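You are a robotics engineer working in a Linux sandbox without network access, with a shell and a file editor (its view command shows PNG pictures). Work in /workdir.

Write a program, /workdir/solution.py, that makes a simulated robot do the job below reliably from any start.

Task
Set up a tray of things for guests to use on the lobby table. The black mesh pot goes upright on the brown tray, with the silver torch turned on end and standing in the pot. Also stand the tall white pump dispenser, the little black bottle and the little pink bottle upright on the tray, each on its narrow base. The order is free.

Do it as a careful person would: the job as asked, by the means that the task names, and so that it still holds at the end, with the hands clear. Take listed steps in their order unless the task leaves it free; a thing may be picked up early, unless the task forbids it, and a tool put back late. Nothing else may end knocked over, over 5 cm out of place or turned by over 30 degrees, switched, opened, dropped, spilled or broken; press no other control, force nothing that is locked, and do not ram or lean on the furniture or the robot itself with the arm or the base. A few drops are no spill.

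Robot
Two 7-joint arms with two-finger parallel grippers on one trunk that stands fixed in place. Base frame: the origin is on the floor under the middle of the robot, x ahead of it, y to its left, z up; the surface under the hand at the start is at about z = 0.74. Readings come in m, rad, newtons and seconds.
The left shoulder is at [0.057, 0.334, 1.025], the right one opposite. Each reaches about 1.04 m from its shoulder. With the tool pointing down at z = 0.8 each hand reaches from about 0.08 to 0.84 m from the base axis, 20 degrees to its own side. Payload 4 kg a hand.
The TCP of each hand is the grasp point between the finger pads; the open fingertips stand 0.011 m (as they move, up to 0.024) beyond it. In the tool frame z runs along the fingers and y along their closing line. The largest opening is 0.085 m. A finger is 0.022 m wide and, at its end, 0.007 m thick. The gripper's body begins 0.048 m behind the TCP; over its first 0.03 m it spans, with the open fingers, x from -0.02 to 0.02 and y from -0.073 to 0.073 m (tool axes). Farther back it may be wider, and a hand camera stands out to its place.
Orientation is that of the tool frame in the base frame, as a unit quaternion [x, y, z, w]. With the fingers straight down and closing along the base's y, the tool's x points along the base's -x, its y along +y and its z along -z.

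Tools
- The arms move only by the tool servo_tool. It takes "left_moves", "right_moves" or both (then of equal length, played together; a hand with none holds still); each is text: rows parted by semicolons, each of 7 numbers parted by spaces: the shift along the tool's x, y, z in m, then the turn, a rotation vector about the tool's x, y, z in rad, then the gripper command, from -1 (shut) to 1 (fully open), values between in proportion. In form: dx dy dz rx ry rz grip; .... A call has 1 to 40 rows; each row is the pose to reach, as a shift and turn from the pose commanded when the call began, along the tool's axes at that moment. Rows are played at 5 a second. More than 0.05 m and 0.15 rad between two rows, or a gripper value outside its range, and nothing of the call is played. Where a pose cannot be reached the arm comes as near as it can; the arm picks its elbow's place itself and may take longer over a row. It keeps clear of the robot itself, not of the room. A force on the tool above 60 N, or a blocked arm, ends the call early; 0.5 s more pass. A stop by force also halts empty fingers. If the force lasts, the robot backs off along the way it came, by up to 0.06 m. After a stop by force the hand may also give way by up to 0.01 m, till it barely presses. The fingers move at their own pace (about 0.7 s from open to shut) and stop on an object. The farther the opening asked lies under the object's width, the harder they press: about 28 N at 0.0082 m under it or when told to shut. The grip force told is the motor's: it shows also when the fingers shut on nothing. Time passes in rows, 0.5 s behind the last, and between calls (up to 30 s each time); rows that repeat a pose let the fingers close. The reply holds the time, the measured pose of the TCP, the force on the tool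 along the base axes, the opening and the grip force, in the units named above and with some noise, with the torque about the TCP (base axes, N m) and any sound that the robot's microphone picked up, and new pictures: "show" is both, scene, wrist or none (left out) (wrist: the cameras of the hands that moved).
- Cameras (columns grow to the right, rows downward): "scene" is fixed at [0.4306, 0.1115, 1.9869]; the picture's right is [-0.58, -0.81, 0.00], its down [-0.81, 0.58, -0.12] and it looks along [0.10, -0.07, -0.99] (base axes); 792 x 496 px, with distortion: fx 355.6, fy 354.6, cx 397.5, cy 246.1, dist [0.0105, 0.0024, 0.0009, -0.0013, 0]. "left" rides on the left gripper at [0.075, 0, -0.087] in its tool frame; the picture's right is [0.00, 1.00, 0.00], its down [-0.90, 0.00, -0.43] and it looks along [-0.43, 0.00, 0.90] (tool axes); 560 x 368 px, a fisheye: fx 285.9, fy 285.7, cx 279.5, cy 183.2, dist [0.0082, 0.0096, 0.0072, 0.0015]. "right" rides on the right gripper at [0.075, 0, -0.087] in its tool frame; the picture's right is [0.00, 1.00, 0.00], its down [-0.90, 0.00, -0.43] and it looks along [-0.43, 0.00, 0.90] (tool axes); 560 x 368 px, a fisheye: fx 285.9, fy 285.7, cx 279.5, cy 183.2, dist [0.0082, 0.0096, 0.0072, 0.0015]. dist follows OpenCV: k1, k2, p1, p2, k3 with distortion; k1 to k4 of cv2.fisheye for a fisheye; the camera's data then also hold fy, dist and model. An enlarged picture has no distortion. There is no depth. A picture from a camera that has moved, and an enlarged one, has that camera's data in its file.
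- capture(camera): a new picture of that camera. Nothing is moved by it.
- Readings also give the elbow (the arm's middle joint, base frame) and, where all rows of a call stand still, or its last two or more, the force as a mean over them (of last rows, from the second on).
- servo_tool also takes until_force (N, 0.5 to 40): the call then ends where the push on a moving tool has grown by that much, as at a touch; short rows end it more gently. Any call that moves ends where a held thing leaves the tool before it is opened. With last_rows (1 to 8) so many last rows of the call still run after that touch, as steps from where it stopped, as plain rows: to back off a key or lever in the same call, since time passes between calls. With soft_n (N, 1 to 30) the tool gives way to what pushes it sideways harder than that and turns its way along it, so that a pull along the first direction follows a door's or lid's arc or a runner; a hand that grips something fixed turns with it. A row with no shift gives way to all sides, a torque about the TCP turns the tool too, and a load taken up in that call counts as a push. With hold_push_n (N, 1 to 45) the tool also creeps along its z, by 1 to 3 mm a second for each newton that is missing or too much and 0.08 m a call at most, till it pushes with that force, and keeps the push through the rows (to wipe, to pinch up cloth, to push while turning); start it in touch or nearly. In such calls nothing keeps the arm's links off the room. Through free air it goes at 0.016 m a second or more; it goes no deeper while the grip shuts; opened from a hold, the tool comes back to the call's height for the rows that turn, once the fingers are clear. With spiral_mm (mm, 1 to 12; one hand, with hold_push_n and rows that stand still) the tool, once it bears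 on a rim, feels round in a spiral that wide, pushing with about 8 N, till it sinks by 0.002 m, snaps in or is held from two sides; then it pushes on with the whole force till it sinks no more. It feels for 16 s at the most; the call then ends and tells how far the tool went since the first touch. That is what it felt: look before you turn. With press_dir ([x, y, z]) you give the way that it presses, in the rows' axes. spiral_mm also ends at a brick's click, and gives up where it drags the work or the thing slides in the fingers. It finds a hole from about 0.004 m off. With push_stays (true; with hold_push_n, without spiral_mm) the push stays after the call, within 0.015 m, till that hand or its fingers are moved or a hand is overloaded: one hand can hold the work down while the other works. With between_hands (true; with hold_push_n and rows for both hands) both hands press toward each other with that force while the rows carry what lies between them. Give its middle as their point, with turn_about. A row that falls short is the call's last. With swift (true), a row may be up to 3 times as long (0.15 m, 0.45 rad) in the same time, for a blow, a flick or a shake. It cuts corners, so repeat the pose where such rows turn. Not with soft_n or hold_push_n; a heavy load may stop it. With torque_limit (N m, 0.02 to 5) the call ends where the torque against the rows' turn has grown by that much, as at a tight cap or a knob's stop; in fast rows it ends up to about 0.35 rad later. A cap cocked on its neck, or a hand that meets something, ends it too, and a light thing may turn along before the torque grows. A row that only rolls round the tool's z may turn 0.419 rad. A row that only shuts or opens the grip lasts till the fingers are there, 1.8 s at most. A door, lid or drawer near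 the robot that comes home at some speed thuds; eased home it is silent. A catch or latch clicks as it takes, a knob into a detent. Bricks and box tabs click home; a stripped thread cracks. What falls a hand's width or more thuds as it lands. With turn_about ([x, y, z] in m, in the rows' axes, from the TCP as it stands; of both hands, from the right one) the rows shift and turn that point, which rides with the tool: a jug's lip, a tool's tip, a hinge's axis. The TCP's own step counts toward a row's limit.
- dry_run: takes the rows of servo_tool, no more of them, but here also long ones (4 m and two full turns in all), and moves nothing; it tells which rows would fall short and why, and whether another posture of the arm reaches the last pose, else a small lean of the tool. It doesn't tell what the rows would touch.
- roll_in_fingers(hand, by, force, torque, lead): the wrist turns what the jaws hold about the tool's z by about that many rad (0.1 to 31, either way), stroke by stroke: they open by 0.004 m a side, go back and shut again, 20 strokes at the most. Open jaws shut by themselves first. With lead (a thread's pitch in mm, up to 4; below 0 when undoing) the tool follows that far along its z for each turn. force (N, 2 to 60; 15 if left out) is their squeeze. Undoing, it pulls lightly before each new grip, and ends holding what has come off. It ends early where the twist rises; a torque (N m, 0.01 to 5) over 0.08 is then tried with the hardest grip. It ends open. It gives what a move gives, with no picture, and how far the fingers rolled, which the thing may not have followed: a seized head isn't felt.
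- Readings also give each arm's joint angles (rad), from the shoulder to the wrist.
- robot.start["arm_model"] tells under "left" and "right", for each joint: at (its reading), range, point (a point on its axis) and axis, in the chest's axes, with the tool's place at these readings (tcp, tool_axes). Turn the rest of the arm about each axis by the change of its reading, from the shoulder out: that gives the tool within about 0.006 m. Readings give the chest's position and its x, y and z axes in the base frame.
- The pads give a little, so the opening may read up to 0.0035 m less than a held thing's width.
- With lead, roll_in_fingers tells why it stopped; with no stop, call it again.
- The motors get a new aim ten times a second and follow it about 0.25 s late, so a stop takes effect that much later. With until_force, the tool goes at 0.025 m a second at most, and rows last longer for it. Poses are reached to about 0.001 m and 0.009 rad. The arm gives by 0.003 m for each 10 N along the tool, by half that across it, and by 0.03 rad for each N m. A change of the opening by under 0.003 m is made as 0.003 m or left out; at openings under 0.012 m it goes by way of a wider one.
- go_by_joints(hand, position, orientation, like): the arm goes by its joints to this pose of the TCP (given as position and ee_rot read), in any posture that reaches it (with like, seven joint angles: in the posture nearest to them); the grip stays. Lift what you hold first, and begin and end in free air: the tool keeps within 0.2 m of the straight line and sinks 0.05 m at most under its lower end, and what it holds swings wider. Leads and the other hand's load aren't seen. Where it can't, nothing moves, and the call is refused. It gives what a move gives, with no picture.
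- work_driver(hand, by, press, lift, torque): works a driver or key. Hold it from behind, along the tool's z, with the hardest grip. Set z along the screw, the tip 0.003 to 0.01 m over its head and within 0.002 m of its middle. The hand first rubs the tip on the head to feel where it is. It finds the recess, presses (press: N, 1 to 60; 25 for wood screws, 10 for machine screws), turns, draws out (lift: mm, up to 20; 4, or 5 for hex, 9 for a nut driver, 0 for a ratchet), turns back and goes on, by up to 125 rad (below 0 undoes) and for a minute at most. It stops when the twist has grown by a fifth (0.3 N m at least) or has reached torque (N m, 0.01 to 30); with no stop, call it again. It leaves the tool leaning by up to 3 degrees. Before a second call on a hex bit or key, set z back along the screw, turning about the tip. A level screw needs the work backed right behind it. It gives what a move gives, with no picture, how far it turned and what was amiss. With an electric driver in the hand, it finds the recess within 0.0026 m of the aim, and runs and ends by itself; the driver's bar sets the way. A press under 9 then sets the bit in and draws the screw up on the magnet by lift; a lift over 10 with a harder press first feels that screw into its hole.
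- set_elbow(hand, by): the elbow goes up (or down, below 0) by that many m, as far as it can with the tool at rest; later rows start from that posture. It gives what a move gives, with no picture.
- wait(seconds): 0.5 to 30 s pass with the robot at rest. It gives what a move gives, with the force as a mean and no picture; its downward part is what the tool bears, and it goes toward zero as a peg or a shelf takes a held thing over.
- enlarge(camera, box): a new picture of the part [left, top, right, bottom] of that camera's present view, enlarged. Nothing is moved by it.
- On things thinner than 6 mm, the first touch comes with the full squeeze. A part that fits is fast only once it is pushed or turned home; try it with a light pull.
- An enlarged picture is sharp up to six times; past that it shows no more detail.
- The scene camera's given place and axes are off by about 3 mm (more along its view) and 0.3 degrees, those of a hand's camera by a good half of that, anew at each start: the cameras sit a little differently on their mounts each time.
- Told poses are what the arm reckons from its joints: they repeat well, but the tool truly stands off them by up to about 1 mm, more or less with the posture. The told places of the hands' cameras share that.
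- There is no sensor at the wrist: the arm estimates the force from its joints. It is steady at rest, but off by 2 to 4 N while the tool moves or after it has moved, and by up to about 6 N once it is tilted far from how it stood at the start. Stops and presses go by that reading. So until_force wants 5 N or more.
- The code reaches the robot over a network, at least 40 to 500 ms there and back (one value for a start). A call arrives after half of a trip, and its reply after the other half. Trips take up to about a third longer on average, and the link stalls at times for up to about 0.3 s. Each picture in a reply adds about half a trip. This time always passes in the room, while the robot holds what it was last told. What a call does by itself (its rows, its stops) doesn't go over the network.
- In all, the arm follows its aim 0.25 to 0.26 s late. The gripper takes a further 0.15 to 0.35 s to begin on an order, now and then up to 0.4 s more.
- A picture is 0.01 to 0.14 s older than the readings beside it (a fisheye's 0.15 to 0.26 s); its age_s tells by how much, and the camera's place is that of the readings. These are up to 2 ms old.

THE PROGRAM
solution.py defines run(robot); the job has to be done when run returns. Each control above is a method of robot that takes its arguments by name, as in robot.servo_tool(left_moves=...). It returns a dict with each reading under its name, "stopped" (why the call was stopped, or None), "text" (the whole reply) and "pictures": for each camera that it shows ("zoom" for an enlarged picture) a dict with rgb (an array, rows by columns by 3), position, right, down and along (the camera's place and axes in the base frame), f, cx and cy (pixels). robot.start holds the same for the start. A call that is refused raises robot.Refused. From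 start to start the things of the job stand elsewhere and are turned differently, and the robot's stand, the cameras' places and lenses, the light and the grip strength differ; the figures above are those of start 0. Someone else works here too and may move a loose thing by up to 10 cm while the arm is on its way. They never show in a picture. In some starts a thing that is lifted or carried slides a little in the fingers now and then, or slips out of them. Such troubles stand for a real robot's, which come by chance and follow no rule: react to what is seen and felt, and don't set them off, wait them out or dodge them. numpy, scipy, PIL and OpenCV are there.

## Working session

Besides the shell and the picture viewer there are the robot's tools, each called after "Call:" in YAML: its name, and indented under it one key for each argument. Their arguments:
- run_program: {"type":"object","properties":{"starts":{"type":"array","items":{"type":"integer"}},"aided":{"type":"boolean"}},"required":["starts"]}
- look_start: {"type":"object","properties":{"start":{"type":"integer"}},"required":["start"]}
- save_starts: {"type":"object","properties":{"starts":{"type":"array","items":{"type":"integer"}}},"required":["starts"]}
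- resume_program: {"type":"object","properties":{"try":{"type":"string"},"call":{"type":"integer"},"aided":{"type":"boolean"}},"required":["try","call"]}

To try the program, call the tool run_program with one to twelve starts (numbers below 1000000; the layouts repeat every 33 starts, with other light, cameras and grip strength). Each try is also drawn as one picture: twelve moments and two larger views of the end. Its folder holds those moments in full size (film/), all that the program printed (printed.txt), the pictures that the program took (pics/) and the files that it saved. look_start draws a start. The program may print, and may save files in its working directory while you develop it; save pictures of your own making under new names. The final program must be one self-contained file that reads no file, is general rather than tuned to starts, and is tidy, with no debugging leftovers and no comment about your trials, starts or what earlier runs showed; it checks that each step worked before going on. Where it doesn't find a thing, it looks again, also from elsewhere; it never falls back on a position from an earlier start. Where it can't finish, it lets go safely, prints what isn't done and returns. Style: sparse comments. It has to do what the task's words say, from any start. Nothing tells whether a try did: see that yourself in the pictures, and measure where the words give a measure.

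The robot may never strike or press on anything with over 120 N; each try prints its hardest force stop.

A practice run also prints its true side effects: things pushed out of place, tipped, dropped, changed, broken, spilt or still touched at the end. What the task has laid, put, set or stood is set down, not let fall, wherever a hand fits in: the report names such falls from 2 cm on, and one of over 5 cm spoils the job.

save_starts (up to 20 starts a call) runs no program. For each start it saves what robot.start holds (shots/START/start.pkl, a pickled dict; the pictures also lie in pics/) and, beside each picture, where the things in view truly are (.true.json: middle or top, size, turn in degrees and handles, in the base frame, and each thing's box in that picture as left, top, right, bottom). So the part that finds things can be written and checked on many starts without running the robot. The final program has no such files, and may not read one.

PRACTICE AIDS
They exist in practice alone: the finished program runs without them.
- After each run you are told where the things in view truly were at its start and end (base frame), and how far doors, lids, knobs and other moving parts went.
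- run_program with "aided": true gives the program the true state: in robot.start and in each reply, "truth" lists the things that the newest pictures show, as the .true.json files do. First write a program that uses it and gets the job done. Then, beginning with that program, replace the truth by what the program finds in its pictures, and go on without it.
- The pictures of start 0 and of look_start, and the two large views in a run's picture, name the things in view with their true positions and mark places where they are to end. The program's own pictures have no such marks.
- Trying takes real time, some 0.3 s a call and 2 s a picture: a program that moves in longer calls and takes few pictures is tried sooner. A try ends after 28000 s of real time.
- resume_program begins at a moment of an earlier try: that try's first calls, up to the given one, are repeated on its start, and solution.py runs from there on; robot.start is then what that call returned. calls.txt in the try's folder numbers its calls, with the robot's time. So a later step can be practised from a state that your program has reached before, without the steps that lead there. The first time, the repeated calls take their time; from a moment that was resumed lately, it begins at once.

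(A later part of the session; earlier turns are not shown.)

```bash
cd /workdir; cat dev/p1_core.py dev/p2_vision.py
```

```text
"""Sets up the guest tray: pump dispenser, pot, torch in the pot, and the two little bottles."""
from collections import namedtuple
from itertools import product

import cv2
import numpy as np
from scipy.spatial.transform import Rotation

TABLE = 0.74
UP = np.array([0.0, 0.0, 1.0])
FULL_OPENING = 0.085
FINGER_BALLS = 16


# ---------------------------------------------------------------- geometry

def norm(v):
    return np.linalg.norm(v, axis=-1)


def unit(v):
    v = np.asarray(v, float)
    return v / (norm(v)[..., None] + 1e-12)


def heading(angle):
    return np.stack([np.cos(angle), np.sin(angle), np.zeros_like(angle)], -1)


def turn(vector):
    return Rotation.from_rotvec(vector).as_matrix()


def turn_of(matrix):
    return Rotation.from_matrix(matrix).as_rotvec()


def align(a, b):
    """The shortest turn that takes direction a to direction b."""
    c = np.cross(a, b)
    return turn(unit(c) * np.arctan2(norm(c), np.sum(a * b, -1))[..., None])


def across(axis):
    """Two directions square to an axis; the second is as near to straight up as can be."""
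    u = unit(np.cross(UP, axis)) if abs(axis[2]) < 0.9 else unit(np.cross([0.0, 1.0, 0.0], axis))
    return u, np.cross(axis, u)


def beads(a, b, radius, count):
    return [(*point, radius) for point in np.linspace(a, b, count)]


# ---------------------------------------------------------------- the things

# All but the tray are round about one axis, which runs from the end that is to be down.
# outline: (height, radius, colour of the stretch that starts here); solid: (from, to, radius).
Shape = namedtuple('Shape', 'title outline solid bar width grips spare_grips tilts')


def little_bottle(title, colour):
    outline = [(0, 0, colour), (0, .014, colour), (.003, .016, colour), (.013, .016, 'white'),
               (.055, .016, colour), (.063, .0157, colour), (.076, .009, 'white'),
               (.077, .0108, 'white'), (.094, .0108, 'white'), (.095, 0, None)]
    return Shape(title, outline, [(0, .07, .016), (.07, .095, .011)], .5, .032, [.057], [.035], [0, 20, 40, 55])


SHAPES = {
    'pump': Shape('the pump dispenser',
                  [(0, 0, 'white'), (0, .026, 'white'), (.004, .029, 'white'), (.138, .029, 'white'), (.148, .023, 'white'),
                   (.155, .012, 'white'), (.171, .012, 'white'), (.1715, .004, 'white'),
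                   (.191, .004, 'white'), (.192, .014, 'white'), (.2, .014, 'white'), (.202, 0, None)],
                  [(0, .15, .029), (.15, .202, .014), (.183, .199, .053)], .5, .058, [.1, .115], [.07, .128], [70, 80]),
    'black': little_bottle('the black bottle', 'black'),
    'pink': little_bottle('the pink bottle', 'pink'),
    'torch': Shape('the torch',
                   [(0, 0, 'mirror'), (0, .0215, 'silver'), (.033, .022, 'silver'), (.045, .019, 'silver'),
                    (.062, .014, 'silver'), (.14, .0143, 'silver'), (.165, .013, 'mirror'), (.167, 0, None)],
                   [(0, .055, .022), (.055, .167, .0145)], .5, .029, [.122], [.145], [35, 50, 65, 80]),
    'pot': Shape('the mesh pot',
                 [(0, 0, 'grey'), (0, .04, 'mesh'), (.098, .04, 'mesh'), (.098, 0, None)],
                 [(0, .098, .04)], .45, .005, [.091], [], [0, 15, 30]),
    'bell': Shape('the desk bell',
                  [(0, 0, 'walnut'), (0, .04, 'walnut'), (.012, .041, 'walnut'), (.016, .036, 'brass'),
                   (.03, .033, 'brass'), (.043, .022, 'brass'), (.05, .004, 'brass'), (.062, 0, None)],
                  [(0, .062, .043)], .45, None, [], [], []),
}
POT_WALL = 0.0385
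POT_FLOOR = 0.004
TRAY_HALF = np.array([0.15, 0.10])
TRAY_RIM = 0.02
TRAY_FLOOR = 0.004


class Thing:
    def __init__(self, name, base, axis, doubt=0.003):
        self.name, self.shape, self.doubt = name, SHAPES[name], doubt
        self.base, self.axis = np.array(base, float), unit(axis)
        self.length = self.shape.outline[-1][0]
        self.radius = self.shape.solid[0][2]

    @property
    def middle(self):
        return self.base + self.axis * self.length / 2

    @property
    def upright(self):
        return self.axis[2] > np.cos(np.radians(8))

    @property
    def lying(self):
        return self.axis[2] < 0.9

    @property
    def lowest(self):
        return self.middle[2] - self.length / 2 * abs(self.axis[2]) - self.radius * norm(self.axis[:2])

    def to_tool(self, p, R):
        return Thing(self.name, (self.base - p) @ R, self.axis @ R)

    def from_tool(self, p, R):
        return Thing(self.name, p + R @ self.base, R @ self.axis)

    def reversed(self):
        """The thing turned end for end, seen from above."""
        axis = self.axis * [-1, -1, 1]
        return Thing(self.name, self.middle - axis * self.length / 2, axis)

    def distance(self, other):
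        """The farther apart of the two pairs of ends."""
        return max(norm(self.base - other.base), norm(2 * (self.middle - other.middle) - (self.base - other.base)))

    def overlaps(self, other):
        mine, theirs = (np.linspace(t.base, t.base + t.axis * t.length, 9)[1:-1, :2] for t in (self, other))
        return norm(mine[:, None] - theirs).min() < 0.6 * (self.radius + other.radius)

    def cylinders(self):
        return [(self.base + self.axis * (a + b) / 2, self.axis, (b - a) / 2, r) for a, b, r in self.shape.solid]

    def balls(self):
        """Small balls on rings round the thing, for checking its way past the others."""
        u, v = across(self.axis)
        ring = [u * np.cos(a) + v * np.sin(a) for a in np.arange(8) * np.pi / 4]
        return np.array([(*(self.base + self.axis * s + d * (r - .004)), .004) for a, b, r in self.shape.solid
                         for s in np.linspace(a + .004, b - .004, 1 + int((b - a) / .035 + .5)) for d in ring])


class Tray:
    def __init__(self, centre, yaw):
        self.centre, self.yaw = np.array(centre[:2], float), yaw
        self.axes = np.array([[np.cos(yaw), np.sin(yaw)], [-np.sin(yaw), np.cos(yaw)]])

    def inset(self, points):
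        """How far points lie inside the tray's outer edge, seen from above."""
        d = np.abs((points[..., :2] - self.centre) @ self.axes.T) - TRAY_HALF
        return -(norm(np.maximum(d, 0)) + np.minimum(d.max(-1), 0))

    def floor(self, points):
        return TABLE + TRAY_FLOOR * (self.inset(points) > 0)

    def spots(self, radius, step=0.025):
        """Places on the flat of the tray where a thing of that radius stands clear of the rim."""
        u, v = (np.linspace(-h, h, 1 + int(2 * h / step + .5)) for h in TRAY_HALF - radius - 0.026)
        flat = np.array(list(product(u, v))) @ self.axes + self.centre
        return np.column_stack([flat, np.full(len(flat), TABLE + TRAY_FLOOR)])


# ---------------------------------------------------------------- the robot's body

def finger_reach(opening):
    return 0.024 - 0.013 * (opening / FULL_OPENING) ** 2.4


def hand_balls(opening):
    """The hand as balls (x, y, z, radius) in the tool frame, the fingers first."""
    tip, half = finger_reach(opening), opening / 2
    balls = []
    for side, x in product((-1, 1), (-.006, .006)):
        balls += beads((x, side * (half + .005), tip - .005), (x, side * (half + .007), tip - .032), .006, 4)
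    for side in (-1, 1):
        for x in (-.009, .009):
            balls += beads((x, side * (half + .008), tip - .046), (x, side * .014, -.075), .011, 3)
        balls += beads((0, side * (half + .019), tip - .052), (0, side * .056, tip - .094), .015, 3)
        balls += [(0, side * .022, -.085, .022), (.058, side * .03, -.153, .021)]
    balls += [(0, 0, -.066, .017), (.078, 0, -.101, .021), (.05, 0, -.118, .012), (.058, 0, -.153, .021),
              (-.044, 0, -.095, .017), (-.044, 0, -.113, .017)]
    return np.array(balls + beads((0, 0, -.122), (0, 0, -.24), .042, 4))


class Chain:
    """Kinematics of one arm, for many postures at once."""
    LINK_RADII = np.full(15, 0.06)

    def __init__(self, start, side):
        model = start['arm_model'][side]
        axes, origin = np.array(start['chest axes']), np.array(start['chest position'])
        self.zero = np.array(model['at'])
        self.low, self.high = np.array(model['range']).T
        self.points = np.array(model['point']) @ axes + origin
        self.axes = unit(np.array(model['axis']) @ axes)
        self.tcp = np.array(model['tcp']) @ axes + origin
        self.frame = Rotation.from_matrix((np.array(model['tool_axes']) @ axes).T).as_matrix()
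        self.skews = [np.cross(np.eye(3), axis) for axis in self.axes]

    def forward(self, q):
        n = len(q)
        R, t = np.broadcast_to(np.eye(3), (n, 3, 3)), np.zeros((n, 3))
        points, axes = np.empty((n, 7, 3)), np.empty((n, 7, 3))
        for i, K in enumerate(self.skews):
            axes[:, i], points[:, i] = R @ self.axes[i], R @ self.points[i] + t
            a = (q[:, i] - self.zero[i])[:, None, None]
            R = R @ (np.eye(3) + np.sin(a) * K + (1 - np.cos(a)) * (K @ K))
            t = points[:, i] - R @ self.points[i]
        return R @ self.tcp + t, R @ self.frame, points, axes

    def links(self, q):
        """Middles of balls along the upper arm and the forearm."""
        points = self.forward(q)[2]
        upper, fore = np.linspace(points[:, 1], points[:, 3], 8), np.linspace(points[:, 3], points[:, 5], 8)
        return np.concatenate([upper, fore[1:]]).transpose(1, 0, 2)

    def solve(self, q, p, R, rounds):
        """Least joint motion toward the poses, as the robot does it; also what is left of the error."""
        for _ in range(rounds):
            tcp, frame, points, axes = self.forward(q)
            error = np.concatenate([p - tcp, 0.3 * turn_of(R @ frame.transpose(0, 2, 1))], 1)
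            J = np.concatenate([np.cross(axes, tcp[:, None] - points), 0.3 * axes], 2)
            step = (J @ np.linalg.solve(J.transpose(0, 2, 1) @ J + 1e-4 * np.eye(6), error[..., None]))[..., 0]
            step *= np.minimum(1, 0.3 / (np.abs(step).max(1, keepdims=True) + 1e-9))
            q = np.clip(q + step, self.low, self.high)
        return q, norm(error)

    def posture(self, p, R):
        """Elbow-up postures for the poses."""
        reach = p - 0.31 * R[:, :, 2] - self.points[1]
        q = np.tile([0, 0.4, 0, 1.6, 0, 0.6, 0], (len(p), 1))
        q[:, 0] = np.arctan2(reach[:, 1], reach[:, 0]) * np.sign(self.axes[0, 2])
        _, frame, _, axes = self.forward(q)
        camera = (align(R[:, :, 2], frame[:, :, 2]) @ R)[:, :, 0]
        q[:, 6] = np.arctan2(np.sum(np.cross(frame[:, :, 0], camera) * axes[:, 6], 1),
                             np.sum(frame[:, :, 0] * camera, 1))
        return self.solve(q, p, R, 20)

    def strain(self, q):
        """A cost that grows near the joints' ends, with a stretched arm and with a low elbow."""
        room = np.minimum(q - self.low, self.high - q)
        room[:, 3] = np.minimum(q[:, 3] - 0.15, 2 * (self.high[3] - q[:, 3]))
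        elbow = self.forward(q)[2][:, 3, 2]
        return (np.sum(np.maximum(0, 1 - room / 0.5) ** 2, 1) * 3 + 100 * (room.min(1) < 0.06)
                + 10 * np.maximum(0, 1.15 - elbow))


# ---------------------------------------------------------------- seeing

AREA = ((0.17, 1.0), (-0.46, 0.46))
COLOURS = {'table': (165, 115, 95), 'white': (235, 230, 220), 'black': (50, 48, 46),
           'pink': (235, 170, 185), 'silver': (215, 205, 190), 'grey': (85, 80, 78), 'wire': (60, 50, 45),
           'brass': (170, 150, 110), 'walnut': (90, 55, 35)}
AZIMUTHS = (np.arange(28) + 0.5) * 2 * np.pi / 28

Pattern = namedtuple('Pattern', 'edges normals contrasts edge_weights faces colours face_weights seen')
Sighting = namedtuple('Sighting', 'score seen thing')
NOTHING = Sighting(0, 0, None)


def ramp(x, low, high):
    return np.clip((x - low) / (high - low), 0, 1)


def blur(image, sigma):
    return cv2.GaussianBlur(image, (0, 0), sigma)


def solid_marks(outline, distance, height):
    """Edges and faces of a turned shape in its own axes, for an eye at (distance, 0, height)."""
    profile = np.array([o[:2] for o in outline], float)
    ring, tangents = heading(AZIMUTHS), heading(AZIMUTHS + np.pi / 2)
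    edges, faces, fronts = [], [], []
    for (s0, r0), (s1, r1), (_, _, colour) in zip(profile, profile[1:], outline):
        length = np.hypot(s1 - s0, r1 - r0)
        nr, ns = (s1 - s0) / length, (r0 - r1) / length
        lean, lift = nr * distance, ns * (height - s0) - nr * r0
        facing = lean * np.cos(AZIMUTHS) + lift
        fronts.append(facing > 0)
        count = int(length / 0.008) + 1
        for t in (np.arange(count) + 0.5) / count:
            s, r = s0 + t * (s1 - s0), r0 + t * (r1 - r0)
            faces += [(point, colour, weight * r * length / count) for point, weight
                      in zip(UP * s + ring[::2] * r, facing[::2]) if weight > 0 and colour != 'table']
            if abs(lift) < abs(lean) and colour != 'table':
                edges += [(UP * s + d * r, (UP * nr - d * ns) * length / count, -(d * nr + UP * ns), colour, 'table')
                          for d in heading(np.arccos(-lift / lean) * np.array([1, -1]))]
    for i in range(1, len(profile) - 1):
        (s, r), before, after = profile[i], profile[i - 1] - profile[i], profile[i + 1] - profile[i]
        convex = after[0] * before[1] - after[1] * before[0] < 0
        for d, tangent, below, above in zip(ring, tangents, fronts[i - 1], fronts[i]):
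            colours = outline[i - 1][2] if below else 'table', outline[i][2] if above else 'table'
            if colours[0] != colours[1] and (convex or below == above):
                inward, colours = (before, colours) if below else (after, colours[::-1])
                edges.append((UP * s + d * r, tangent * r * 2 * np.pi / len(ring),
                              UP * inward[0] + d * inward[1], *colours))

    def unhidden(marks):
        points = np.array([mark[0] for mark in marks])
        ray = points[:, None] + unit([distance, 0, height] - points)[:, None] * np.geomspace(.004, .13, 12)[:, None]
        inside = norm(ray[..., :2]) < np.interp(ray[..., 2], *profile.T, left=0, right=0) - 0.0007
        return [mark for mark, hidden in zip(marks, inside.any(1)) if not hidden]

    return unhidden(edges), unhidden(faces)


def mesh_marks():
    """Edges and faces of the pot, whose floor and rim show through the mesh from all sides."""
    edges, faces = [], []
    for d, tangent in zip(heading(AZIMUTHS), heading(AZIMUTHS + np.pi / 2)):
        edges += [(d * .04 + UP * s, tangent, -d, colour, 'table') for s, colour in ((.004, 'grey'), (.095, 'wire'))]
        faces += [(d * .012 + UP * POT_FLOOR, 'grey', .3), (d * .03 + UP * POT_FLOOR, 'grey', .7),
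                  (d * POT_WALL + UP * .095, 'wire', 1), (d * POT_WALL + UP * .055, 'mesh', .3)]
    return edges, faces


class View:
    """A picture with its camera, how much each pixel looks like each colour, and the robot that hides things."""

    def __init__(self, picture, robot_balls, error):
        self.eye, self.focal = np.array(picture['position']), picture['f']
< truncated lines 327-373 >
...e), norm(points - self.eye)
        offsets, radii = self.robot_balls[:, :3] - self.eye, self.robot_balls[:, 3]
        along = rays @ offsets.T
        hidden = ((np.sum(offsets ** 2, 1) - along ** 2 < radii ** 2) & (along > 0) & (along < ranges[:, None])).any(1)
        for middle, axis, half, radius in (c for thing in others for c in thing.cylinders() if c[2] > .01):
            offset, climb = self.eye - middle, rays @ axis + 1e-9
            out, flat = offset - axis * (offset @ axis), rays - np.outer(climb, axis)
            ends = (np.array([[-half], [half]]) - offset @ axis) / climb
            first, last = np.maximum(ends.min(0), 0), np.minimum(ends.max(0), ranges)
            nearest = np.clip(-flat @ out / (norm(flat) ** 2 + 1e-9), first, last)
            hidden |= (first < last) & (norm(out + flat * nearest[:, None]) < radius + 0.002)
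        return (u > 2) & (u < columns - 3) & (v > 2) & (v < rows - 3) & ~hidden

    def pattern(self, thing, others=(), whole=False):
        """The edges and the coloured faces that the thing would show in this picture."""
        height = (self.eye - thing.base) @ thing.axis
        toward = self.eye - thing.base - height * thing.axis
        u = unit(toward) if norm(toward) > 1e-6 else across(thing.axis)[0]
        frame = np.array([u, np.cross(thing.axis, u), thing.axis])
        mirrored = 'silver' if thing.axis[2] > 0.7 else 'table'
        outline = [(s, r, mirrored if colour == 'mirror' else colour) for s, r, colour in thing.shape.outline]
        edges, faces = mesh_marks() if thing.name == 'pot' else solid_marks(outline, norm(toward), height)
        points, strokes, inward = (np.array([e[k] for e in edges]) @ frame for k in range(3))
        spots, colours, areas = (np.array([f[k] for f in faces]) for k in range(3))
        points, spots = points + thing.base, spots @ frame + thing.base
        normals = np.cross(strokes, unit(self.eye - points))
        weights = norm(normals)
        normals = unit(normals) * np.sign(np.sum(normals * inward, 1))[:, None]
        contrasts = unit([np.subtract(COLOURS[e[3]], COLOURS[e[4]]) for e in edges])
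        keep, shown = whole | self.shows(points, others), whole | self.shows(spots, others)
        return Pattern(points[keep], normals[keep], contrasts[keep], weights[keep],
                       spots[shown], colours[shown], areas[shown], weights[keep].sum() / weights.sum())

    def match(self, pattern, turns, shifts, reach):
        """How well the pattern fits, from 0 to 1, after each of the given motions."""
        if len(pattern.edges) < 6 or len(pattern.faces) < 3:
            return np.zeros(len(shifts))

        def moved(points):
            return points @ turns.transpose(0, 2, 1) + shifts[:, None]

        step = pattern.normals * np.maximum(reach, 1.3 * norm(pattern.edges - self.eye) / self.focal)[:, None]
        inner, outer = (self.sample(self.rgb, moved(pattern.edges + step * side)) for side in (1, -1))
        size, faint = norm(inner - outer) + 1e-6, 12 + 0.08 * (inner + outer).mean(-1)
        agrees = np.sum((inner - outer) * pattern.contrasts, -1) / size
        edge = size ** 2 / (size ** 2 + faint ** 2) * (0.65 + 0.35 * agrees)
        colour, total = 0, 0
        for name in np.unique(pattern.colours):
            mine = pattern.colours == name
            areas = pattern.face_weights[mine]
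            share = self.sample(self.maps[name], moved(pattern.faces[mine])) @ areas / areas.sum()
            colour, total = colour + np.log(0.06 + 0.94 * share) * areas.sum() ** 0.3, total + areas.sum() ** 0.3
        return (edge @ pattern.edge_weights / pattern.edge_weights.sum()) ** 0.6 * np.exp(0.45 * colour / total)

    def rate(self, thing, others=()):
        pattern = self.pattern(thing, others)
        return Sighting(self.match(pattern, np.eye(3)[None], np.zeros((1, 3)), 0)[0], pattern.seen, thing)

    def fit(self, thing, slides, swings=(), others=(), pivot=None):
        """Moves the thing to its best fit: by up to each vector in slides, and each turn in swings."""
        count = {1: 21, 2: 9, 3: 7}.get(len(slides) + len(swings), 5)
        grid = np.array(list(product(np.linspace(-1, 1, count), repeat=len(slides) + len(swings))))
        grid = grid[np.argsort(norm(grid), kind='stable')]
        slides, swings = np.reshape(slides, (-1, 3)), np.reshape(swings, (-1, 3))
        while True:
            centre = thing.middle if pivot is None else pivot
            turns = turn(grid[:, len(slides):] @ swings)
            shifts = grid[:, :len(slides)] @ slides + centre - turns @ centre
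            step = 2 * norm(slides).max() / (count - 1)
            best = self.match(self.pattern(thing, others), turns, shifts, min(0.7 * step, 0.003)).argmax()
            thing = Thing(thing.name, turns[best] @ thing.base + shifts[best], turns[best] @ thing.axis)
            if step < 0.0008:
                return self.rate(thing, others)
            slides, swings = slides * 0.42, swings * 0.42

    def fit_resting(self, thing, tray, span, others=()):
        """The best fit near a pose, for a thing that stands or lies on the table or the tray."""
        flat = np.eye(3)[:2] * span
        swings = [] if thing.upright else [UP * min(0.25, 14 * span)]
        sighting = self.fit(thing, flat, swings, others)
        settled = rest(thing.name, sighting.thing.middle, sighting.thing.axis, tray)
        if norm(settled.base - sighting.thing.base) > 0.002:
            sighting = self.fit(settled, flat / span * 0.005, swings, others)
        return sighting

    def propose(self, name, tray, lying, others, count):
        """The best few poses on a grid over the table, tried where the thing's colours stand out."""
        xs, ys = (np.arange(low, high, 0.007 if lying else 0.004) for low, high in AREA)
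        places = np.stack([*np.meshgrid(xs, ys), np.zeros((len(ys), len(xs)))], -1)
        places[..., 2] = tray.floor(places) - TABLE
        paint = np.max([self.maps[o[2]] for o in SHAPES[name].outline if o[2] in self.maps], 0)
        paint = blur(paint, 0.003 * self.focal / max(0.15, self.eye[2] - TABLE))
        found = []
        for axis in heading(np.radians(np.arange(0, 360, 12))) if lying else [UP]:
            thing = rest(name, np.zeros(3), axis, None)
            aside = unit(np.cross(places + thing.middle - self.eye, thing.axis)) * (thing.radius + 0.01)
            hint = 0
            for s in np.linspace(0.1, 0.85, 4) * thing.length:
                on, left, right = (self.sample(paint, places + thing.base + thing.axis * s + aside * k)
                                   for k in (0, 1, -1))
                hint = hint + (on - (left + right) * 0.35) / 4
            likely = places[hint > (0.55 if lying else 0.3)]
            likely = likely[self.shows(likely + thing.middle, others)]
            cells = np.floor(likely[:, :2] / 0.2) @ [1, 100]
            for cell in np.unique(cells):
                mine = likely[cells == cell]
                pattern = self.pattern(Thing(name, thing.base + mine.mean(0), thing.axis), whole=True)
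                scores = self.match(pattern, np.eye(3)[None], mine - mine.mean(0), 0.004 if lying else 0.003)
                found += [(scores[i], mine[i], axis) for i in np.argsort(-scores)[:30]]
        chosen = []
        for _, place, axis in sorted(found, key=lambda x: -x[0]):
            if len(chosen) < count and all(norm(place - p) > 0.03 or axis @ a < 0 for p, a in chosen):
                chosen.append((place, axis))
        return [rest(name, place, axis, tray) for place, axis in chosen]

    def find_tray(self, area, yaws, others):
        """The tray's pose, from the lines of its rim."""
        pixel, margin = 0.002, 100
        xs, ys = (np.arange(low - margin * pixel, high + margin * pixel, pixel) for low, high in area)
        plane = np.stack([*np.meshgrid(xs, ys), np.full((len(ys), len(xs)), TABLE + 0.016)], -1)
        red = np.log(self.sample(self.rgb[..., 0].copy(), plane) + 25)
        shown = np.array([self.shows(row, others) for row in plane[::4, ::4]], np.float32)
        shown = cv2.resize(cv2.erode(shown, None), None, fx=4, fy=4)[:len(ys), :len(xs)]
        gx, gy = cv2.Sobel(red, -1, 1, 0) / 8, cv2.Sobel(red, -1, 0, 1) / 8
        total = blur(gx * gx + gy * gy, 1.2) + 0.03 ** 2
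        lines = [blur(gx * gx - gy * gy, 1.2) / total * shown, blur(2 * gx * gy, 1.2) / total * shown]

        def rate(yaw, cells):
            along = lines[0] * np.float32(np.cos(2 * yaw)) + lines[1] * np.float32(np.sin(2 * yaw))
            axes, half, means, seen = Tray((0, 0), yaw).axes, TRAY_HALF - 0.003, [], []
            for k, sign in product((0, 1), (-1, 1)):
                side = np.linspace(-1, 1, 30)[:, None] * (half[1 - k] - 0.015) * axes[1 - k] + sign * half[k] * axes[k]
                at = np.float32(cells[:, None] + side / pixel)
                means.append((1 - 2 * k) * cv2.remap(along, at, None, cv2.INTER_LINEAR).mean(1))
                seen.append(cv2.remap(shown, at, None, cv2.INTER_LINEAR).mean(1))
            means, seen = np.array(means), np.array(seen)
            score = (means.mean(0) / (seen.mean(0) + 0.05) + ((means + 0.06) / (seen + 0.1)).min(0)) / 2
            i = (score * (seen.mean(0) > 0.4)).argmax()
            return Sighting(score[i], seen[:, i].mean(), Tray((xs[0], ys[0]) + cells[i] * pixel, yaw))

        cells = np.array(list(product(*(np.arange(margin, len(a) - margin + 1, 3.0) for a in (xs, ys)))))
        tray = best_of(rate(yaw, cells) for yaw in yaws).thing
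        cells = (tray.centre - (xs[0], ys[0])) / pixel + list(product(np.arange(-3, 3.1, 0.5), repeat=2))
        return best_of(rate(tray.yaw + step, cells) for step in np.radians(np.arange(-2, 2.1, 0.5)))

    def region(self, thing):
        """Rows and columns of the pixels that show a thing held close to the camera."""
        heights = np.arange(0.001, thing.length, 0.0015)
        radii = np.interp(heights, *np.array([o[:2] for o in thing.shape.outline]).T)
        ring = heading(np.linspace(0, 2 * np.pi, 90))[:, :2] @ across(thing.axis)
        points = (thing.base + np.outer(heights, thing.axis)[:, None] + radii[:, None, None] * ring).reshape(-1, 3)
        columns, rows = self.project(points[self.shows(points)])
        mask = np.zeros(self.rgb.shape[:2], np.uint8)
        mask[rows.astype(int), columns.astype(int)] = 1
        mask = cv2.erode(cv2.morphologyEx(mask, cv2.MORPH_CLOSE, np.ones((11, 11))), np.ones((7, 7)))
        return np.nonzero(mask[:int(0.91 * len(mask))])

    def same_as(self, earlier, region):
        """Whether the level edges within the region are still there, give or take a few rows."""
        def edges(view):
            light = np.log(blur(view.rgb.mean(2), 1.2) + 20)
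            gx, gy = cv2.Sobel(light, -1, 1, 0) / 8, cv2.Sobel(light, -1, 0, 1) / 8
            return gy / np.sqrt(gx * gx + gy * gy + 0.012 ** 2)

        then, now = unit(edges(earlier)[region]), edges(self)
        return max(then @ unit(np.roll(now, shift, 0)[region]) for shift in range(-10, 11)) > 0.28

    def doubt(self, point):
        """How far off this camera may place a point."""
        ray = point - self.eye
        return self.error + 0.004 * norm(ray) ** 2 / max(abs(ray[2]), 0.05)


def best_of(sightings):
    return max(sightings, key=lambda s: s.score, default=NOTHING)


def pool(views, sightings, point):
    """The joint score of one thing's sightings in several views, and how much each tells of its place."""
    scores, seen = (np.array([s[k] for s in sightings]) for k in (0, 1))
    clear = seen ** 2 * [min(1, view.focal / norm(point - view.eye) / 600) for view in views]
    trust = (seen * scores ** 2 / [view.doubt(point) for view in views]) ** 2 + 1e-9
    return (scores @ clear + 0.03) / (clear.sum() + 0.1), seen.max(), trust / trust.sum()


def judge(views, thing, tray, others, span=0.014):
    """What all views together say of a thing that rests near a pose."""
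    views = [view for view in views if view.pattern(thing, others).seen > 0.3]
    if not views:
        return Sighting(0, 0, thing)
    fits = [view.fit_resting(thing, tray, span, others) for view in views]
    score, seen, trust = pool(views, fits, thing.middle)
    thing = rest(thing.name, trust @ [s.thing.middle for s in fits], unit(trust @ [s.thing.axis for s in fits]), tray)
    thing.doubt = norm(trust * [view.doubt(thing.middle) for view in views])
    return Sighting(score, seen, thing)


def judge_tray(views, tray, others):
    area, yaws = [(x - .015, x + .015) for x in tray.centre], tray.yaw + np.radians([-3, 0, 3])
    fits = [(view, view.find_tray(area, yaws, others)) for view in views]
    fits = [(view, fit) for view, fit in fits if fit.seen > 0.35]
    if not fits:
        return Sighting(0, 0, tray)
    views, fits = zip(*fits)
    score, seen, trust = pool(views, fits, np.append(tray.centre, TABLE))
    return Sighting(score, seen, Tray(trust @ [s.thing.centre for s in fits], trust @ [s.thing.yaw for s in fits]))


def search_tray(views, others):
    guesses = [view.find_tray(AREA, np.radians(np.arange(0, 180, 3)), others) for view in views]
    return best_of(judge_tray(views, guess.thing, others) for guess in guesses)


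def search(views, name, tray, others, lying):
    """Sightings of a standing or a lying thing, clear of the other things."""
    guesses = [view.fit_resting(thing, tray, 0.008, others) for view in views
               for thing in view.propose(name, tray, lying, others, 3)]
    chosen = []
    for guess in sorted(guesses, key=lambda s: -s.score):
        thing = guess.thing
        if len(chosen) < 4 and guess.score > 0.4 and not any(thing.overlaps(other) for other in others) and all(
                norm(thing.middle - c.middle) > 0.025 or thing.axis @ c.axis < 0.8 for c in chosen):
            chosen += [thing, thing.reversed()] if lying else [thing]
    return [judge(views, thing, tray, others) for thing in chosen]


def rest(name, middle, axis, tray):
    """The thing at rest with its middle over a place: standing, or lying along the axis on whatever is under it."""
    shape = SHAPES[name]
    length, place = shape.outline[-1][0], middle * (1 - UP)
    if axis[2] > 0.9:
        return Thing(name, place + UP * (tray.floor(place) if tray else TABLE), UP)
    axis = unit(axis * (1 - UP))
    s = np.linspace(0.002, length - 0.002, 21)
    points = place + np.outer(s - length / 2, axis)
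    ground = np.full(len(s), TABLE)
    if tray:
        ground = np.where(np.abs(tray.inset(points) - 0.002) < 0.005, TABLE + TRAY_RIM, tray.floor(points))
    needed = ground + np.interp(s, *np.array([o[:2] for o in shape.outline]).T)
    slopes = np.linspace(-0.5, 0.5, 101)
    heights = (needed - np.outer(slopes, s - 0.42 * length)).max(1)
    slope, height = slopes[heights.argmin()], heights.min()
    axis = unit(axis + UP * slope)
    return Thing(name, place + UP * (height + 0.08 * length * slope) - axis * length / 2, axis)
```

```bash
cd /workdir; sed -n 72,125p dev/p2_vision.py; cat dev/p3_plan.py
```

```text
class View:
    """A picture with its camera, how much each pixel looks like each colour, and the robot that hides things."""

    def __init__(self, picture, robot_balls, error):
        self.eye, self.focal = np.array(picture['position']), picture['f']
        self.axes = np.column_stack([picture[k] for k in ('right', 'down', 'along')]).astype(np.float32)
        self.picture, self.error = picture, error
        self.robot_balls = robot_balls[norm(robot_balls[:, :3] - self.eye) > robot_balls[:, 3] + 0.015]
        self.rgb = blur(picture['rgb'].astype(np.float32), 0.7)
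        r, g, b = cv2.split(self.rgb)
        warmth = (r - b) / (r + b + 20)
        pink = ramp((b - g) / (r + 1), -.065, -.015) * ramp((r - g) / (r + 1), .06, .14) * ramp(g, 70, 105)
        pale = ramp(warmth, .24, .12) * ramp(g, 80, 135) * (1 - pink)
        sigma = 0.004 * self.focal / max(0.15, self.eye[2] - TABLE)
        rough = np.sqrt(blur((g - blur(g, sigma)) ** 2, sigma))
        closed = cv2.morphologyEx(r, cv2.MORPH_CLOSE, np.ones((int(3 * sigma) | 1,) * 2))
        wire = ramp(1 - (r + 10) / (closed + 10), .06, .25)
        purple = ramp(b - g, 5, 20) * ramp(b - r, -5, 10)
        self.maps = {'white': np.maximum(pale, purple), 'pink': pink,
                     'black': ramp(r, 135, 90) * ramp(r - b, 42, 18), 'walnut': ramp(g, 115, 70),
                     'silver': ramp(warmth, .25, .12) * ramp(g, 70, 140) * (1 - pink),
                     'grey': ramp(warmth, .22, .12) * ramp(g, 185, 145),
                     'wire': wire, 'mesh': ramp(blur(wire, sigma), 0, .4),
                     'brass': ramp(rough, 9, 22) * ramp(blur((g - b) / (r + 20), sigma), .05, .11)}

    def project(self, points):
        picture = self.picture
        x, y, z = np.moveaxis((points - self.eye).astype(np.float32) @ self.axes, -1, 0)
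        if picture.get('model') == 'fisheye':
            r = np.hypot(x, y) + 1e-9
            angle = np.arctan2(r, z)
            scale = angle * np.polyval(np.float32([*picture['dist'][::-1], 1]), angle * angle) / r
            a, b = x * scale, y * scale
        else:
            a, b = x / np.maximum(z, 1e-3), y / np.maximum(z, 1e-3)
            if 'dist' in picture:
                k1, k2, p1, p2, k3 = picture['dist']
                r2 = a * a + b * b
                scale = 1 + r2 * (k1 + r2 * (k2 + r2 * k3))
                a, b = (a * scale + 2 * p1 * a * b + p2 * (r2 + 2 * a * a),
                        b * scale + 2 * p2 * a * b + p1 * (r2 + 2 * b * b))
        return (np.float32(a * self.focal + picture['cx']),
                np.float32(b * picture.get('fy', self.focal) + picture['cy']))

    def sample(self, image, points):
        return cv2.remap(image, *self.project(points), cv2.INTER_LINEAR, borderMode=cv2.BORDER_REPLICATE)

    def shows(self, points, others=()):
        """Which points are in the picture, with neither the robot nor one of the other things before them."""
        u, v = self.project(points)
        rows, columns = self.rgb.shape[:2]
        rays, ranges = unit(points - self.eye), norm(points - self.eye)
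        offsets, radii = self.robot_balls[:, :3] - self.eye, self.robot_balls[:, 3]
        along = rays @ offsets.T


# ---------------------------------------------------------------- planning

HOVER = 1.08
CARRY = TABLE + TRAY_RIM + 0.026
LOOKOUT = np.array([0.38, 0.47, 1.12])
TRUNK = [(np.array([-.04, 0, 1.3]), UP, .6, .05), (np.array([.06, .33, .9]), UP, .18, .055),
         (np.array([.06, -.33, .9]), UP, .18, .055)]
SPACING = {'pump': .075, 'pot': .06, 'black': .04, 'pink': .04}

Style = namedtuple('Style', 'height tilt camera wall')
Grasp = namedtuple('Grasp', 'cost arm bold p R posture way')


def leaning(toward, tilt, up=UP, camera=1):
    """The tool pointing down, then tilted in the direction toward, with the camera on top (or below)."""
    z = np.sin(tilt) * toward - np.cos(tilt) * up
    x = camera * (np.cos(tilt) * toward + np.sin(tilt) * up)
    return np.column_stack([x, np.cross(z, x), z])


def lookout(sign):
    """The pose beside the table, on the left (1) or right (-1), from which a hand's camera overlooks it."""
    p = LOOKOUT * [1, sign, 1]
    return p, leaning(unit([0.2, -p[1], 0]), np.radians(56))


def jaw_opening(thing, bold):
    """How far the fingers stand open when they go round a thing."""
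    return min(FULL_OPENING, thing.shape.width + (0.017 if bold else 0.031))


def grasp_styles(thing, bold):
    grips, tilts = list(thing.shape.grips), list(thing.shape.tilts)
    if not thing.upright:
        tilts = {'pot': [35, 45], 'black': [55, 70], 'pink': [55, 70]}.get(thing.name, tilts)
    if bold:
        grips, tilts = grips + thing.shape.spare_grips, tilts + [tilts[0] * 0.7, tilts[-1] + 8]
    walls = (-1, 1) if thing.name == 'pot' else (0,)
    cameras = (1,) if thing.name == 'pump' and thing.upright else (1, -1)
    return [Style(*style) for style in product(grips, np.radians(sorted(set(tilts))), cameras, walls)
            if style[1] or style[2] > 0]


def grasp_poses(thing, style, floor):
    """Tool poses for a grip from every open side, raised as far as keeps the fingertips off the floor."""
    u, v = across(thing.axis)
    sides = [u * np.cos(a) + v * np.sin(a) for a in np.radians(np.arange(0, 360, 12))]
    R = np.array([leaning(side, style.tilt, thing.axis, style.camera) for side in ([-v] if thing.lying else sides)])
    p = thing.base + thing.axis * style.height + R[:, :, 1] * style.wall * POT_WALL
    lowest = p[:, 2] + finger_reach(thing.shape.width) * R[:, 2, 2] - 0.011 * np.abs(R[:, 2, 0])
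    return p + np.outer(np.maximum(0, floor + 0.0035 - lowest), UP), R


def standoff(thing):
    return {'pot': .085, 'torch': .08}.get(thing.name, .1)


def raised(chain, p, R):
    """Over p, drawn in to stay within reach, with the whole hand well above all that stands on the table."""
    high = p.copy()
    high[..., 2] = np.maximum(p[..., 2], HOVER + 0.04 * np.maximum(0, -R[..., 2, 0]))
    wrist = high - 0.31 * R[..., :, 2] - chain.points[1]
    beyond = norm(wrist[..., :2]) - np.sqrt(np.maximum(0.68 ** 2 - wrist[..., 2] ** 2, 0))
    return high - unit(wrist * [1, 1, 0]) * np.maximum(0, beyond)[..., None]


class Planner:
    """Rates one arm's poses and paths among the things as they were last seen; a bold one accepts tight gaps."""

    def __init__(self, arm, tray, others, bold):
        self.arm, self.chain, self.tray, self.bold = arm, arm.chain, tray, bold
        p, R = lookout(-arm.sign)
        self.cylinders = TRUNK + [(p - 0.15 * R[:, 2], R[:, 2], .17, .07)] + [c for t in others for c in t.cylinders()]

    def crowding(self, gap):
        return 4 * np.maximum(0, 1 - gap / 0.04) ** 2 + 100 * (gap < (0.001 if self.bold else 0.007))

    def gap(self, centres, radii):
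        """Per row of balls, the least distance to a thing, the tray's rim or the table."""
        height = centres[..., 2] - TABLE
        rim = np.hypot(np.maximum(np.abs(self.tray.inset(centres) - .005) - .005, 0),
                       np.maximum(height - TRAY_RIM, 0))
        floor = 2 * height - radii
        floor[..., :FINGER_BALLS] += 0.04
        least = np.minimum(rim + 0.004, floor)
        for middle, axis, half, radius in self.cylinders:
            d = centres - middle
            along = d @ axis
            out = np.sqrt(np.maximum(np.einsum('...i,...i', d, d) - along ** 2, 0)) - radius
            least = np.minimum(least, np.hypot(np.maximum(out, 0), np.maximum(np.abs(along) - half, 0)))
        return (least - radii).min(-1)

    def tool_gap(self, p, R, balls):
        return self.gap(p[:, None] + balls[..., :3] @ R.transpose(0, 2, 1), balls[..., 3])

    def arm_gap(self, q):
        return self.gap(self.chain.links(q)[:, 3:], Chain.LINK_RADII[3:])

    def rate_ends(self, thing, p, R, opening=None):
        """Cost and posture of poses where the open hand goes round the thing or leaves it."""
        balls = hand_balls(opening or jaw_opening(thing, self.bold))
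        back = p - R[:, :, 2] * standoff(thing)
        high = raised(self.chain, back, R)
        gap = np.min([self.tool_gap(at, R, balls) for at in
                      (*np.linspace(p, back, 4), *np.linspace(back, high, 6)[1:4])], 0)
        cost, q = self.crowding(gap), np.zeros((len(p), 7))
        ok = cost < 100
        if ok.any():
            reached = q[ok] = self.chain.posture(p[ok], R[ok])[0]
            for at, rounds in ((p, 1), (back, 5), (high, 9)):
                reached, miss = self.chain.solve(reached, at[ok], R[ok], rounds)
                cost[ok] += (self.chain.strain(reached) + self.crowding(self.arm_gap(reached))) / 2
                cost[ok] += 100 * (miss > 0.002)
        return cost, q

    def rate_paths(self, q, paths, balls):
        """Follows paths of equally many poses; the load's balls are checked on all legs but the first and last."""
        ps, Rs = (np.array([[pose[k] for pose in path] for path in paths]) for k in (0, 1))
        gap, strain, travel, miss = np.ones(len(q)), np.zeros(len(q)), np.zeros(len(q)), np.zeros(len(q))
        legs = ps.shape[1] - 1
        for leg in range(legs):
            shift = ps[:, leg + 1] - ps[:, leg]
            swing = turn_of(Rs[:, leg].transpose(0, 2, 1) @ Rs[:, leg + 1])
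            count = int(max(norm(shift).max() / 0.03, norm(swing).max() / 0.15)) + 1
            for t in np.arange(1, count + 1) / count:
                p, R = ps[:, leg] + shift * t, Rs[:, leg] @ turn(swing * t)
                reached, error = self.chain.solve(q, p, R, 3)
                travel, q, miss = travel + norm(reached - q), reached, np.maximum(miss, error)
                strain, gap = np.maximum(strain, self.chain.strain(q)), np.minimum(gap, self.arm_gap(q))
                if 0 < leg < legs - 1:
                    gap = np.minimum(gap, self.tool_gap(p, R, balls))
        return self.crowding(gap - 0.004) + strain + 0.15 * travel + 100 * (miss > 0.003)

    @staticmethod
    def stands(held, spots):
        """Tool poses that stand the held thing upright on the spots, from all sides."""
        Rs = turn(np.outer(np.radians(np.arange(0, 360, 12)), UP)) @ align(held.axis, UP)
        R = np.tile(Rs, (len(spots), 1, 1))
        index = np.repeat(np.arange(len(spots)), len(Rs))
        return spots[index] - R @ held.base, R, index

    @staticmethod
    def carry_paths(held, p0, R0, p1, R1):
        """Ways to carry the held thing, the lowest and straightest first, each with its own cost."""
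        start, end = held.from_tool(p0, R0), held.from_tool(p1, R1)
        into_pot = end.base[2] > TABLE + TRAY_FLOOR + POT_FLOOR / 2
        over = end.base[2] + SHAPES['pot'].solid[0][1] + 0.02 if into_pot else CARRY
        aside = unit(np.cross(UP, p1 - p0))
        middle = R0 @ turn(turn_of(R0.T @ R1) / 2)
        for rise, offset in [(0, 0), (0, .07), (0, -.07), (0, .15), (0, -.15), (.09, 0), (.19, 0)]:
            a = p0 + UP * max(0, CARRY + rise - start.lowest)
            b = p1 + UP * (max(over, CARRY + rise) - end.base[2])
            via = (a + b) / 2 + aside * offset
            if start.lying or into_pot:
                a[2] = max(a[2], min(b[2], TABLE + 0.1))
                via[2] = max(a[2], b[2])
            yield [(p0, R0), (a, R0), (via, middle), (b, R1), (p1, R1)], 12 * rise + 4 * abs(offset)

    def rate_carries(self, jobs):
        """The cheapest way for each job (held thing, posture, start pose, end pose)."""
        paths, costs, qs, balls = [], [], [], []
        for held, q, start, end in jobs:
            load = np.vstack([hand_balls(held.shape.width), held.balls()])
            for path, cost in self.carry_paths(held, *start, *end):
                paths.append(path), costs.append(cost), qs.append(q), balls.append(load)
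        total = (costs + self.rate_paths(np.array(qs), paths, np.array(balls))).reshape(len(jobs), -1)
        return [(row.min(), paths[i * len(row) + row.argmin()]) for i, row in enumerate(total)]

    def plan_carry(self, held, spots, spot_costs):
        """The path that takes what the arm holds to one of the spots, or None."""
        arm = self.arm
        p, R, index = self.stands(held, spots)
        cost, q = self.rate_ends(held, p, R)
        cost += spot_costs[index]
        order = [i for i in np.argsort(cost + 0.25 * norm(q - arm.q))[:24] if cost[i] < 50]
        if not order:
            return None
        rated = self.rate_carries([(held, arm.q, arm.aim, (p[i], R[i])) for i in order])
        total, path = min(((cost[i] + c, path) for i, (c, path) in zip(order, rated)), key=lambda x: x[0])
        return path if total < 50 else None

    def plan_grasps(self, thing, spots, spot_costs):
        """Grasps from which the thing can be stood on one of the spots."""
        pairs = []
        for style in grasp_styles(thing, self.bold):
            p0, R0 = grasp_poses(thing, style, self.tray.floor(thing.middle))
            take, q0 = self.rate_ends(thing, p0, R0)
            if take.min() > 50:
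                continue
            take += 0.6 * style.tilt * thing.upright * (thing.name != 'pump') + 0.5 * (style.camera < 0)
            held = thing.to_tool(p0[0], R0[0])
            p1, R1, index = self.stands(held, spots)
            put, q1 = self.rate_ends(thing, p1, R1)
            ends = take[:, None] + put + spot_costs[index]
            guess = ends + 0.25 * norm(q0[:, None] - q1)
            for i in np.argsort(guess.min(1))[:4]:
                for j in np.argsort(guess[i])[:8 if thing.lying else 1]:
                    pairs.append((guess[i, j], ends[i, j], (held, q0[i], (p0[i], R0[i]), (p1[j], R1[j]))))
        pairs = [pair for pair in sorted(pairs, key=lambda x: x[0])[:60 if self.bold else 24] if pair[0] < 50]
        rated = self.rate_carries([job for _, _, job in pairs]) if pairs else []
        return [Grasp(ends + cost, self.arm, self.bold, *job[2], job[1], path)
                for (_, ends, job), (cost, path) in zip(pairs, rated) if ends + cost < 50]


def tray_spots(name, tray, others, waiting):
    """Spots on the tray for a thing, with costs that leave room for the things still waiting."""
    names = [name] + [n for n in waiting if n != name and n in SPACING]
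    fixed = [t for t in others if t.name not in names and tray.inset(t.middle) > -0.03]
    liking = {'pump': (-6, 1), 'pot': (1, -3), 'black': (1.5, 1.5), 'pink': (1.5, 1.5)}

    def squeeze(distance, wanted):
        return 30 * np.maximum(0, wanted + 0.01 - distance) + 300 * np.maximum(0, wanted - 0.025 - distance)

    grids, total = [], 0
    for i, n in enumerate(names):
        spots = tray.spots(SHAPES[n].solid[0][2], 0.025 if i == 0 else 0.05)
        cost = (spots[:, :2] - tray.centre) @ liking[n]
        for other in fixed:
            for end in (other.base, other.middle, other.base + other.axis * other.length):
                cost = cost + squeeze(norm((spots - end)[:, :2]), SPACING[n] + SPACING.get(other.name, .04)) / 3
        shape = [-1 if k == i else 1 for k in range(len(names))]
        grids.append(spots.reshape(*shape, 3))
        total = total + cost.reshape(shape)
        for k in range(i):
            total = total + squeeze(norm(grids[i] - grids[k]), SPACING[n] + SPACING[names[k]])
    spots, cost = grids[0].reshape(-1, 3), total.reshape(len(total), -1).min(1)
    return spread(spots, 2 * cost + 100 * (room(spots, others) < SHAPES[name].solid[0][2] + 0.012), 0.04, 6)


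def table_spots(thing, tray, others):
    """Free spots to stand a thing on for a new grip; lying between the things, they are surely on the table."""
    anchors = np.array([t.middle[:2] for t in (thing, *others)] + [tray.centre])
    flat = np.linspace(anchors[:, None], anchors[None], 7)[1:-1].reshape(-1, 2)
    spots = np.column_stack([flat, np.full(len(flat), TABLE)])
    free = np.minimum(room(spots, others), -tray.inset(spots)) > thing.radius + 0.035
    return spread(spots, 100 * ~free + 5 * norm(spots - thing.middle) + 10 * np.maximum(0, 0.4 - flat[:, 0]), 0.07, 8)


def room(spots, others):
    """The distance from each spot to the nearest of the things, seen from above."""
    balls = np.vstack([[(9, 9, 9, 0)], *(t.balls() for t in others)])
    return norm(spots[:, None, :2] - balls[:, :2]).min(1) - 0.004


def spread(spots, costs, apart, count):
    chosen = []
    for i in np.argsort(costs):
        if len(chosen) < count and all(norm(spots[i] - spots[k]) > apart for k in chosen):
            chosen.append(i)
    return spots[chosen], costs[chosen] - costs.min() + 100 * (costs.min() >= 100)
```

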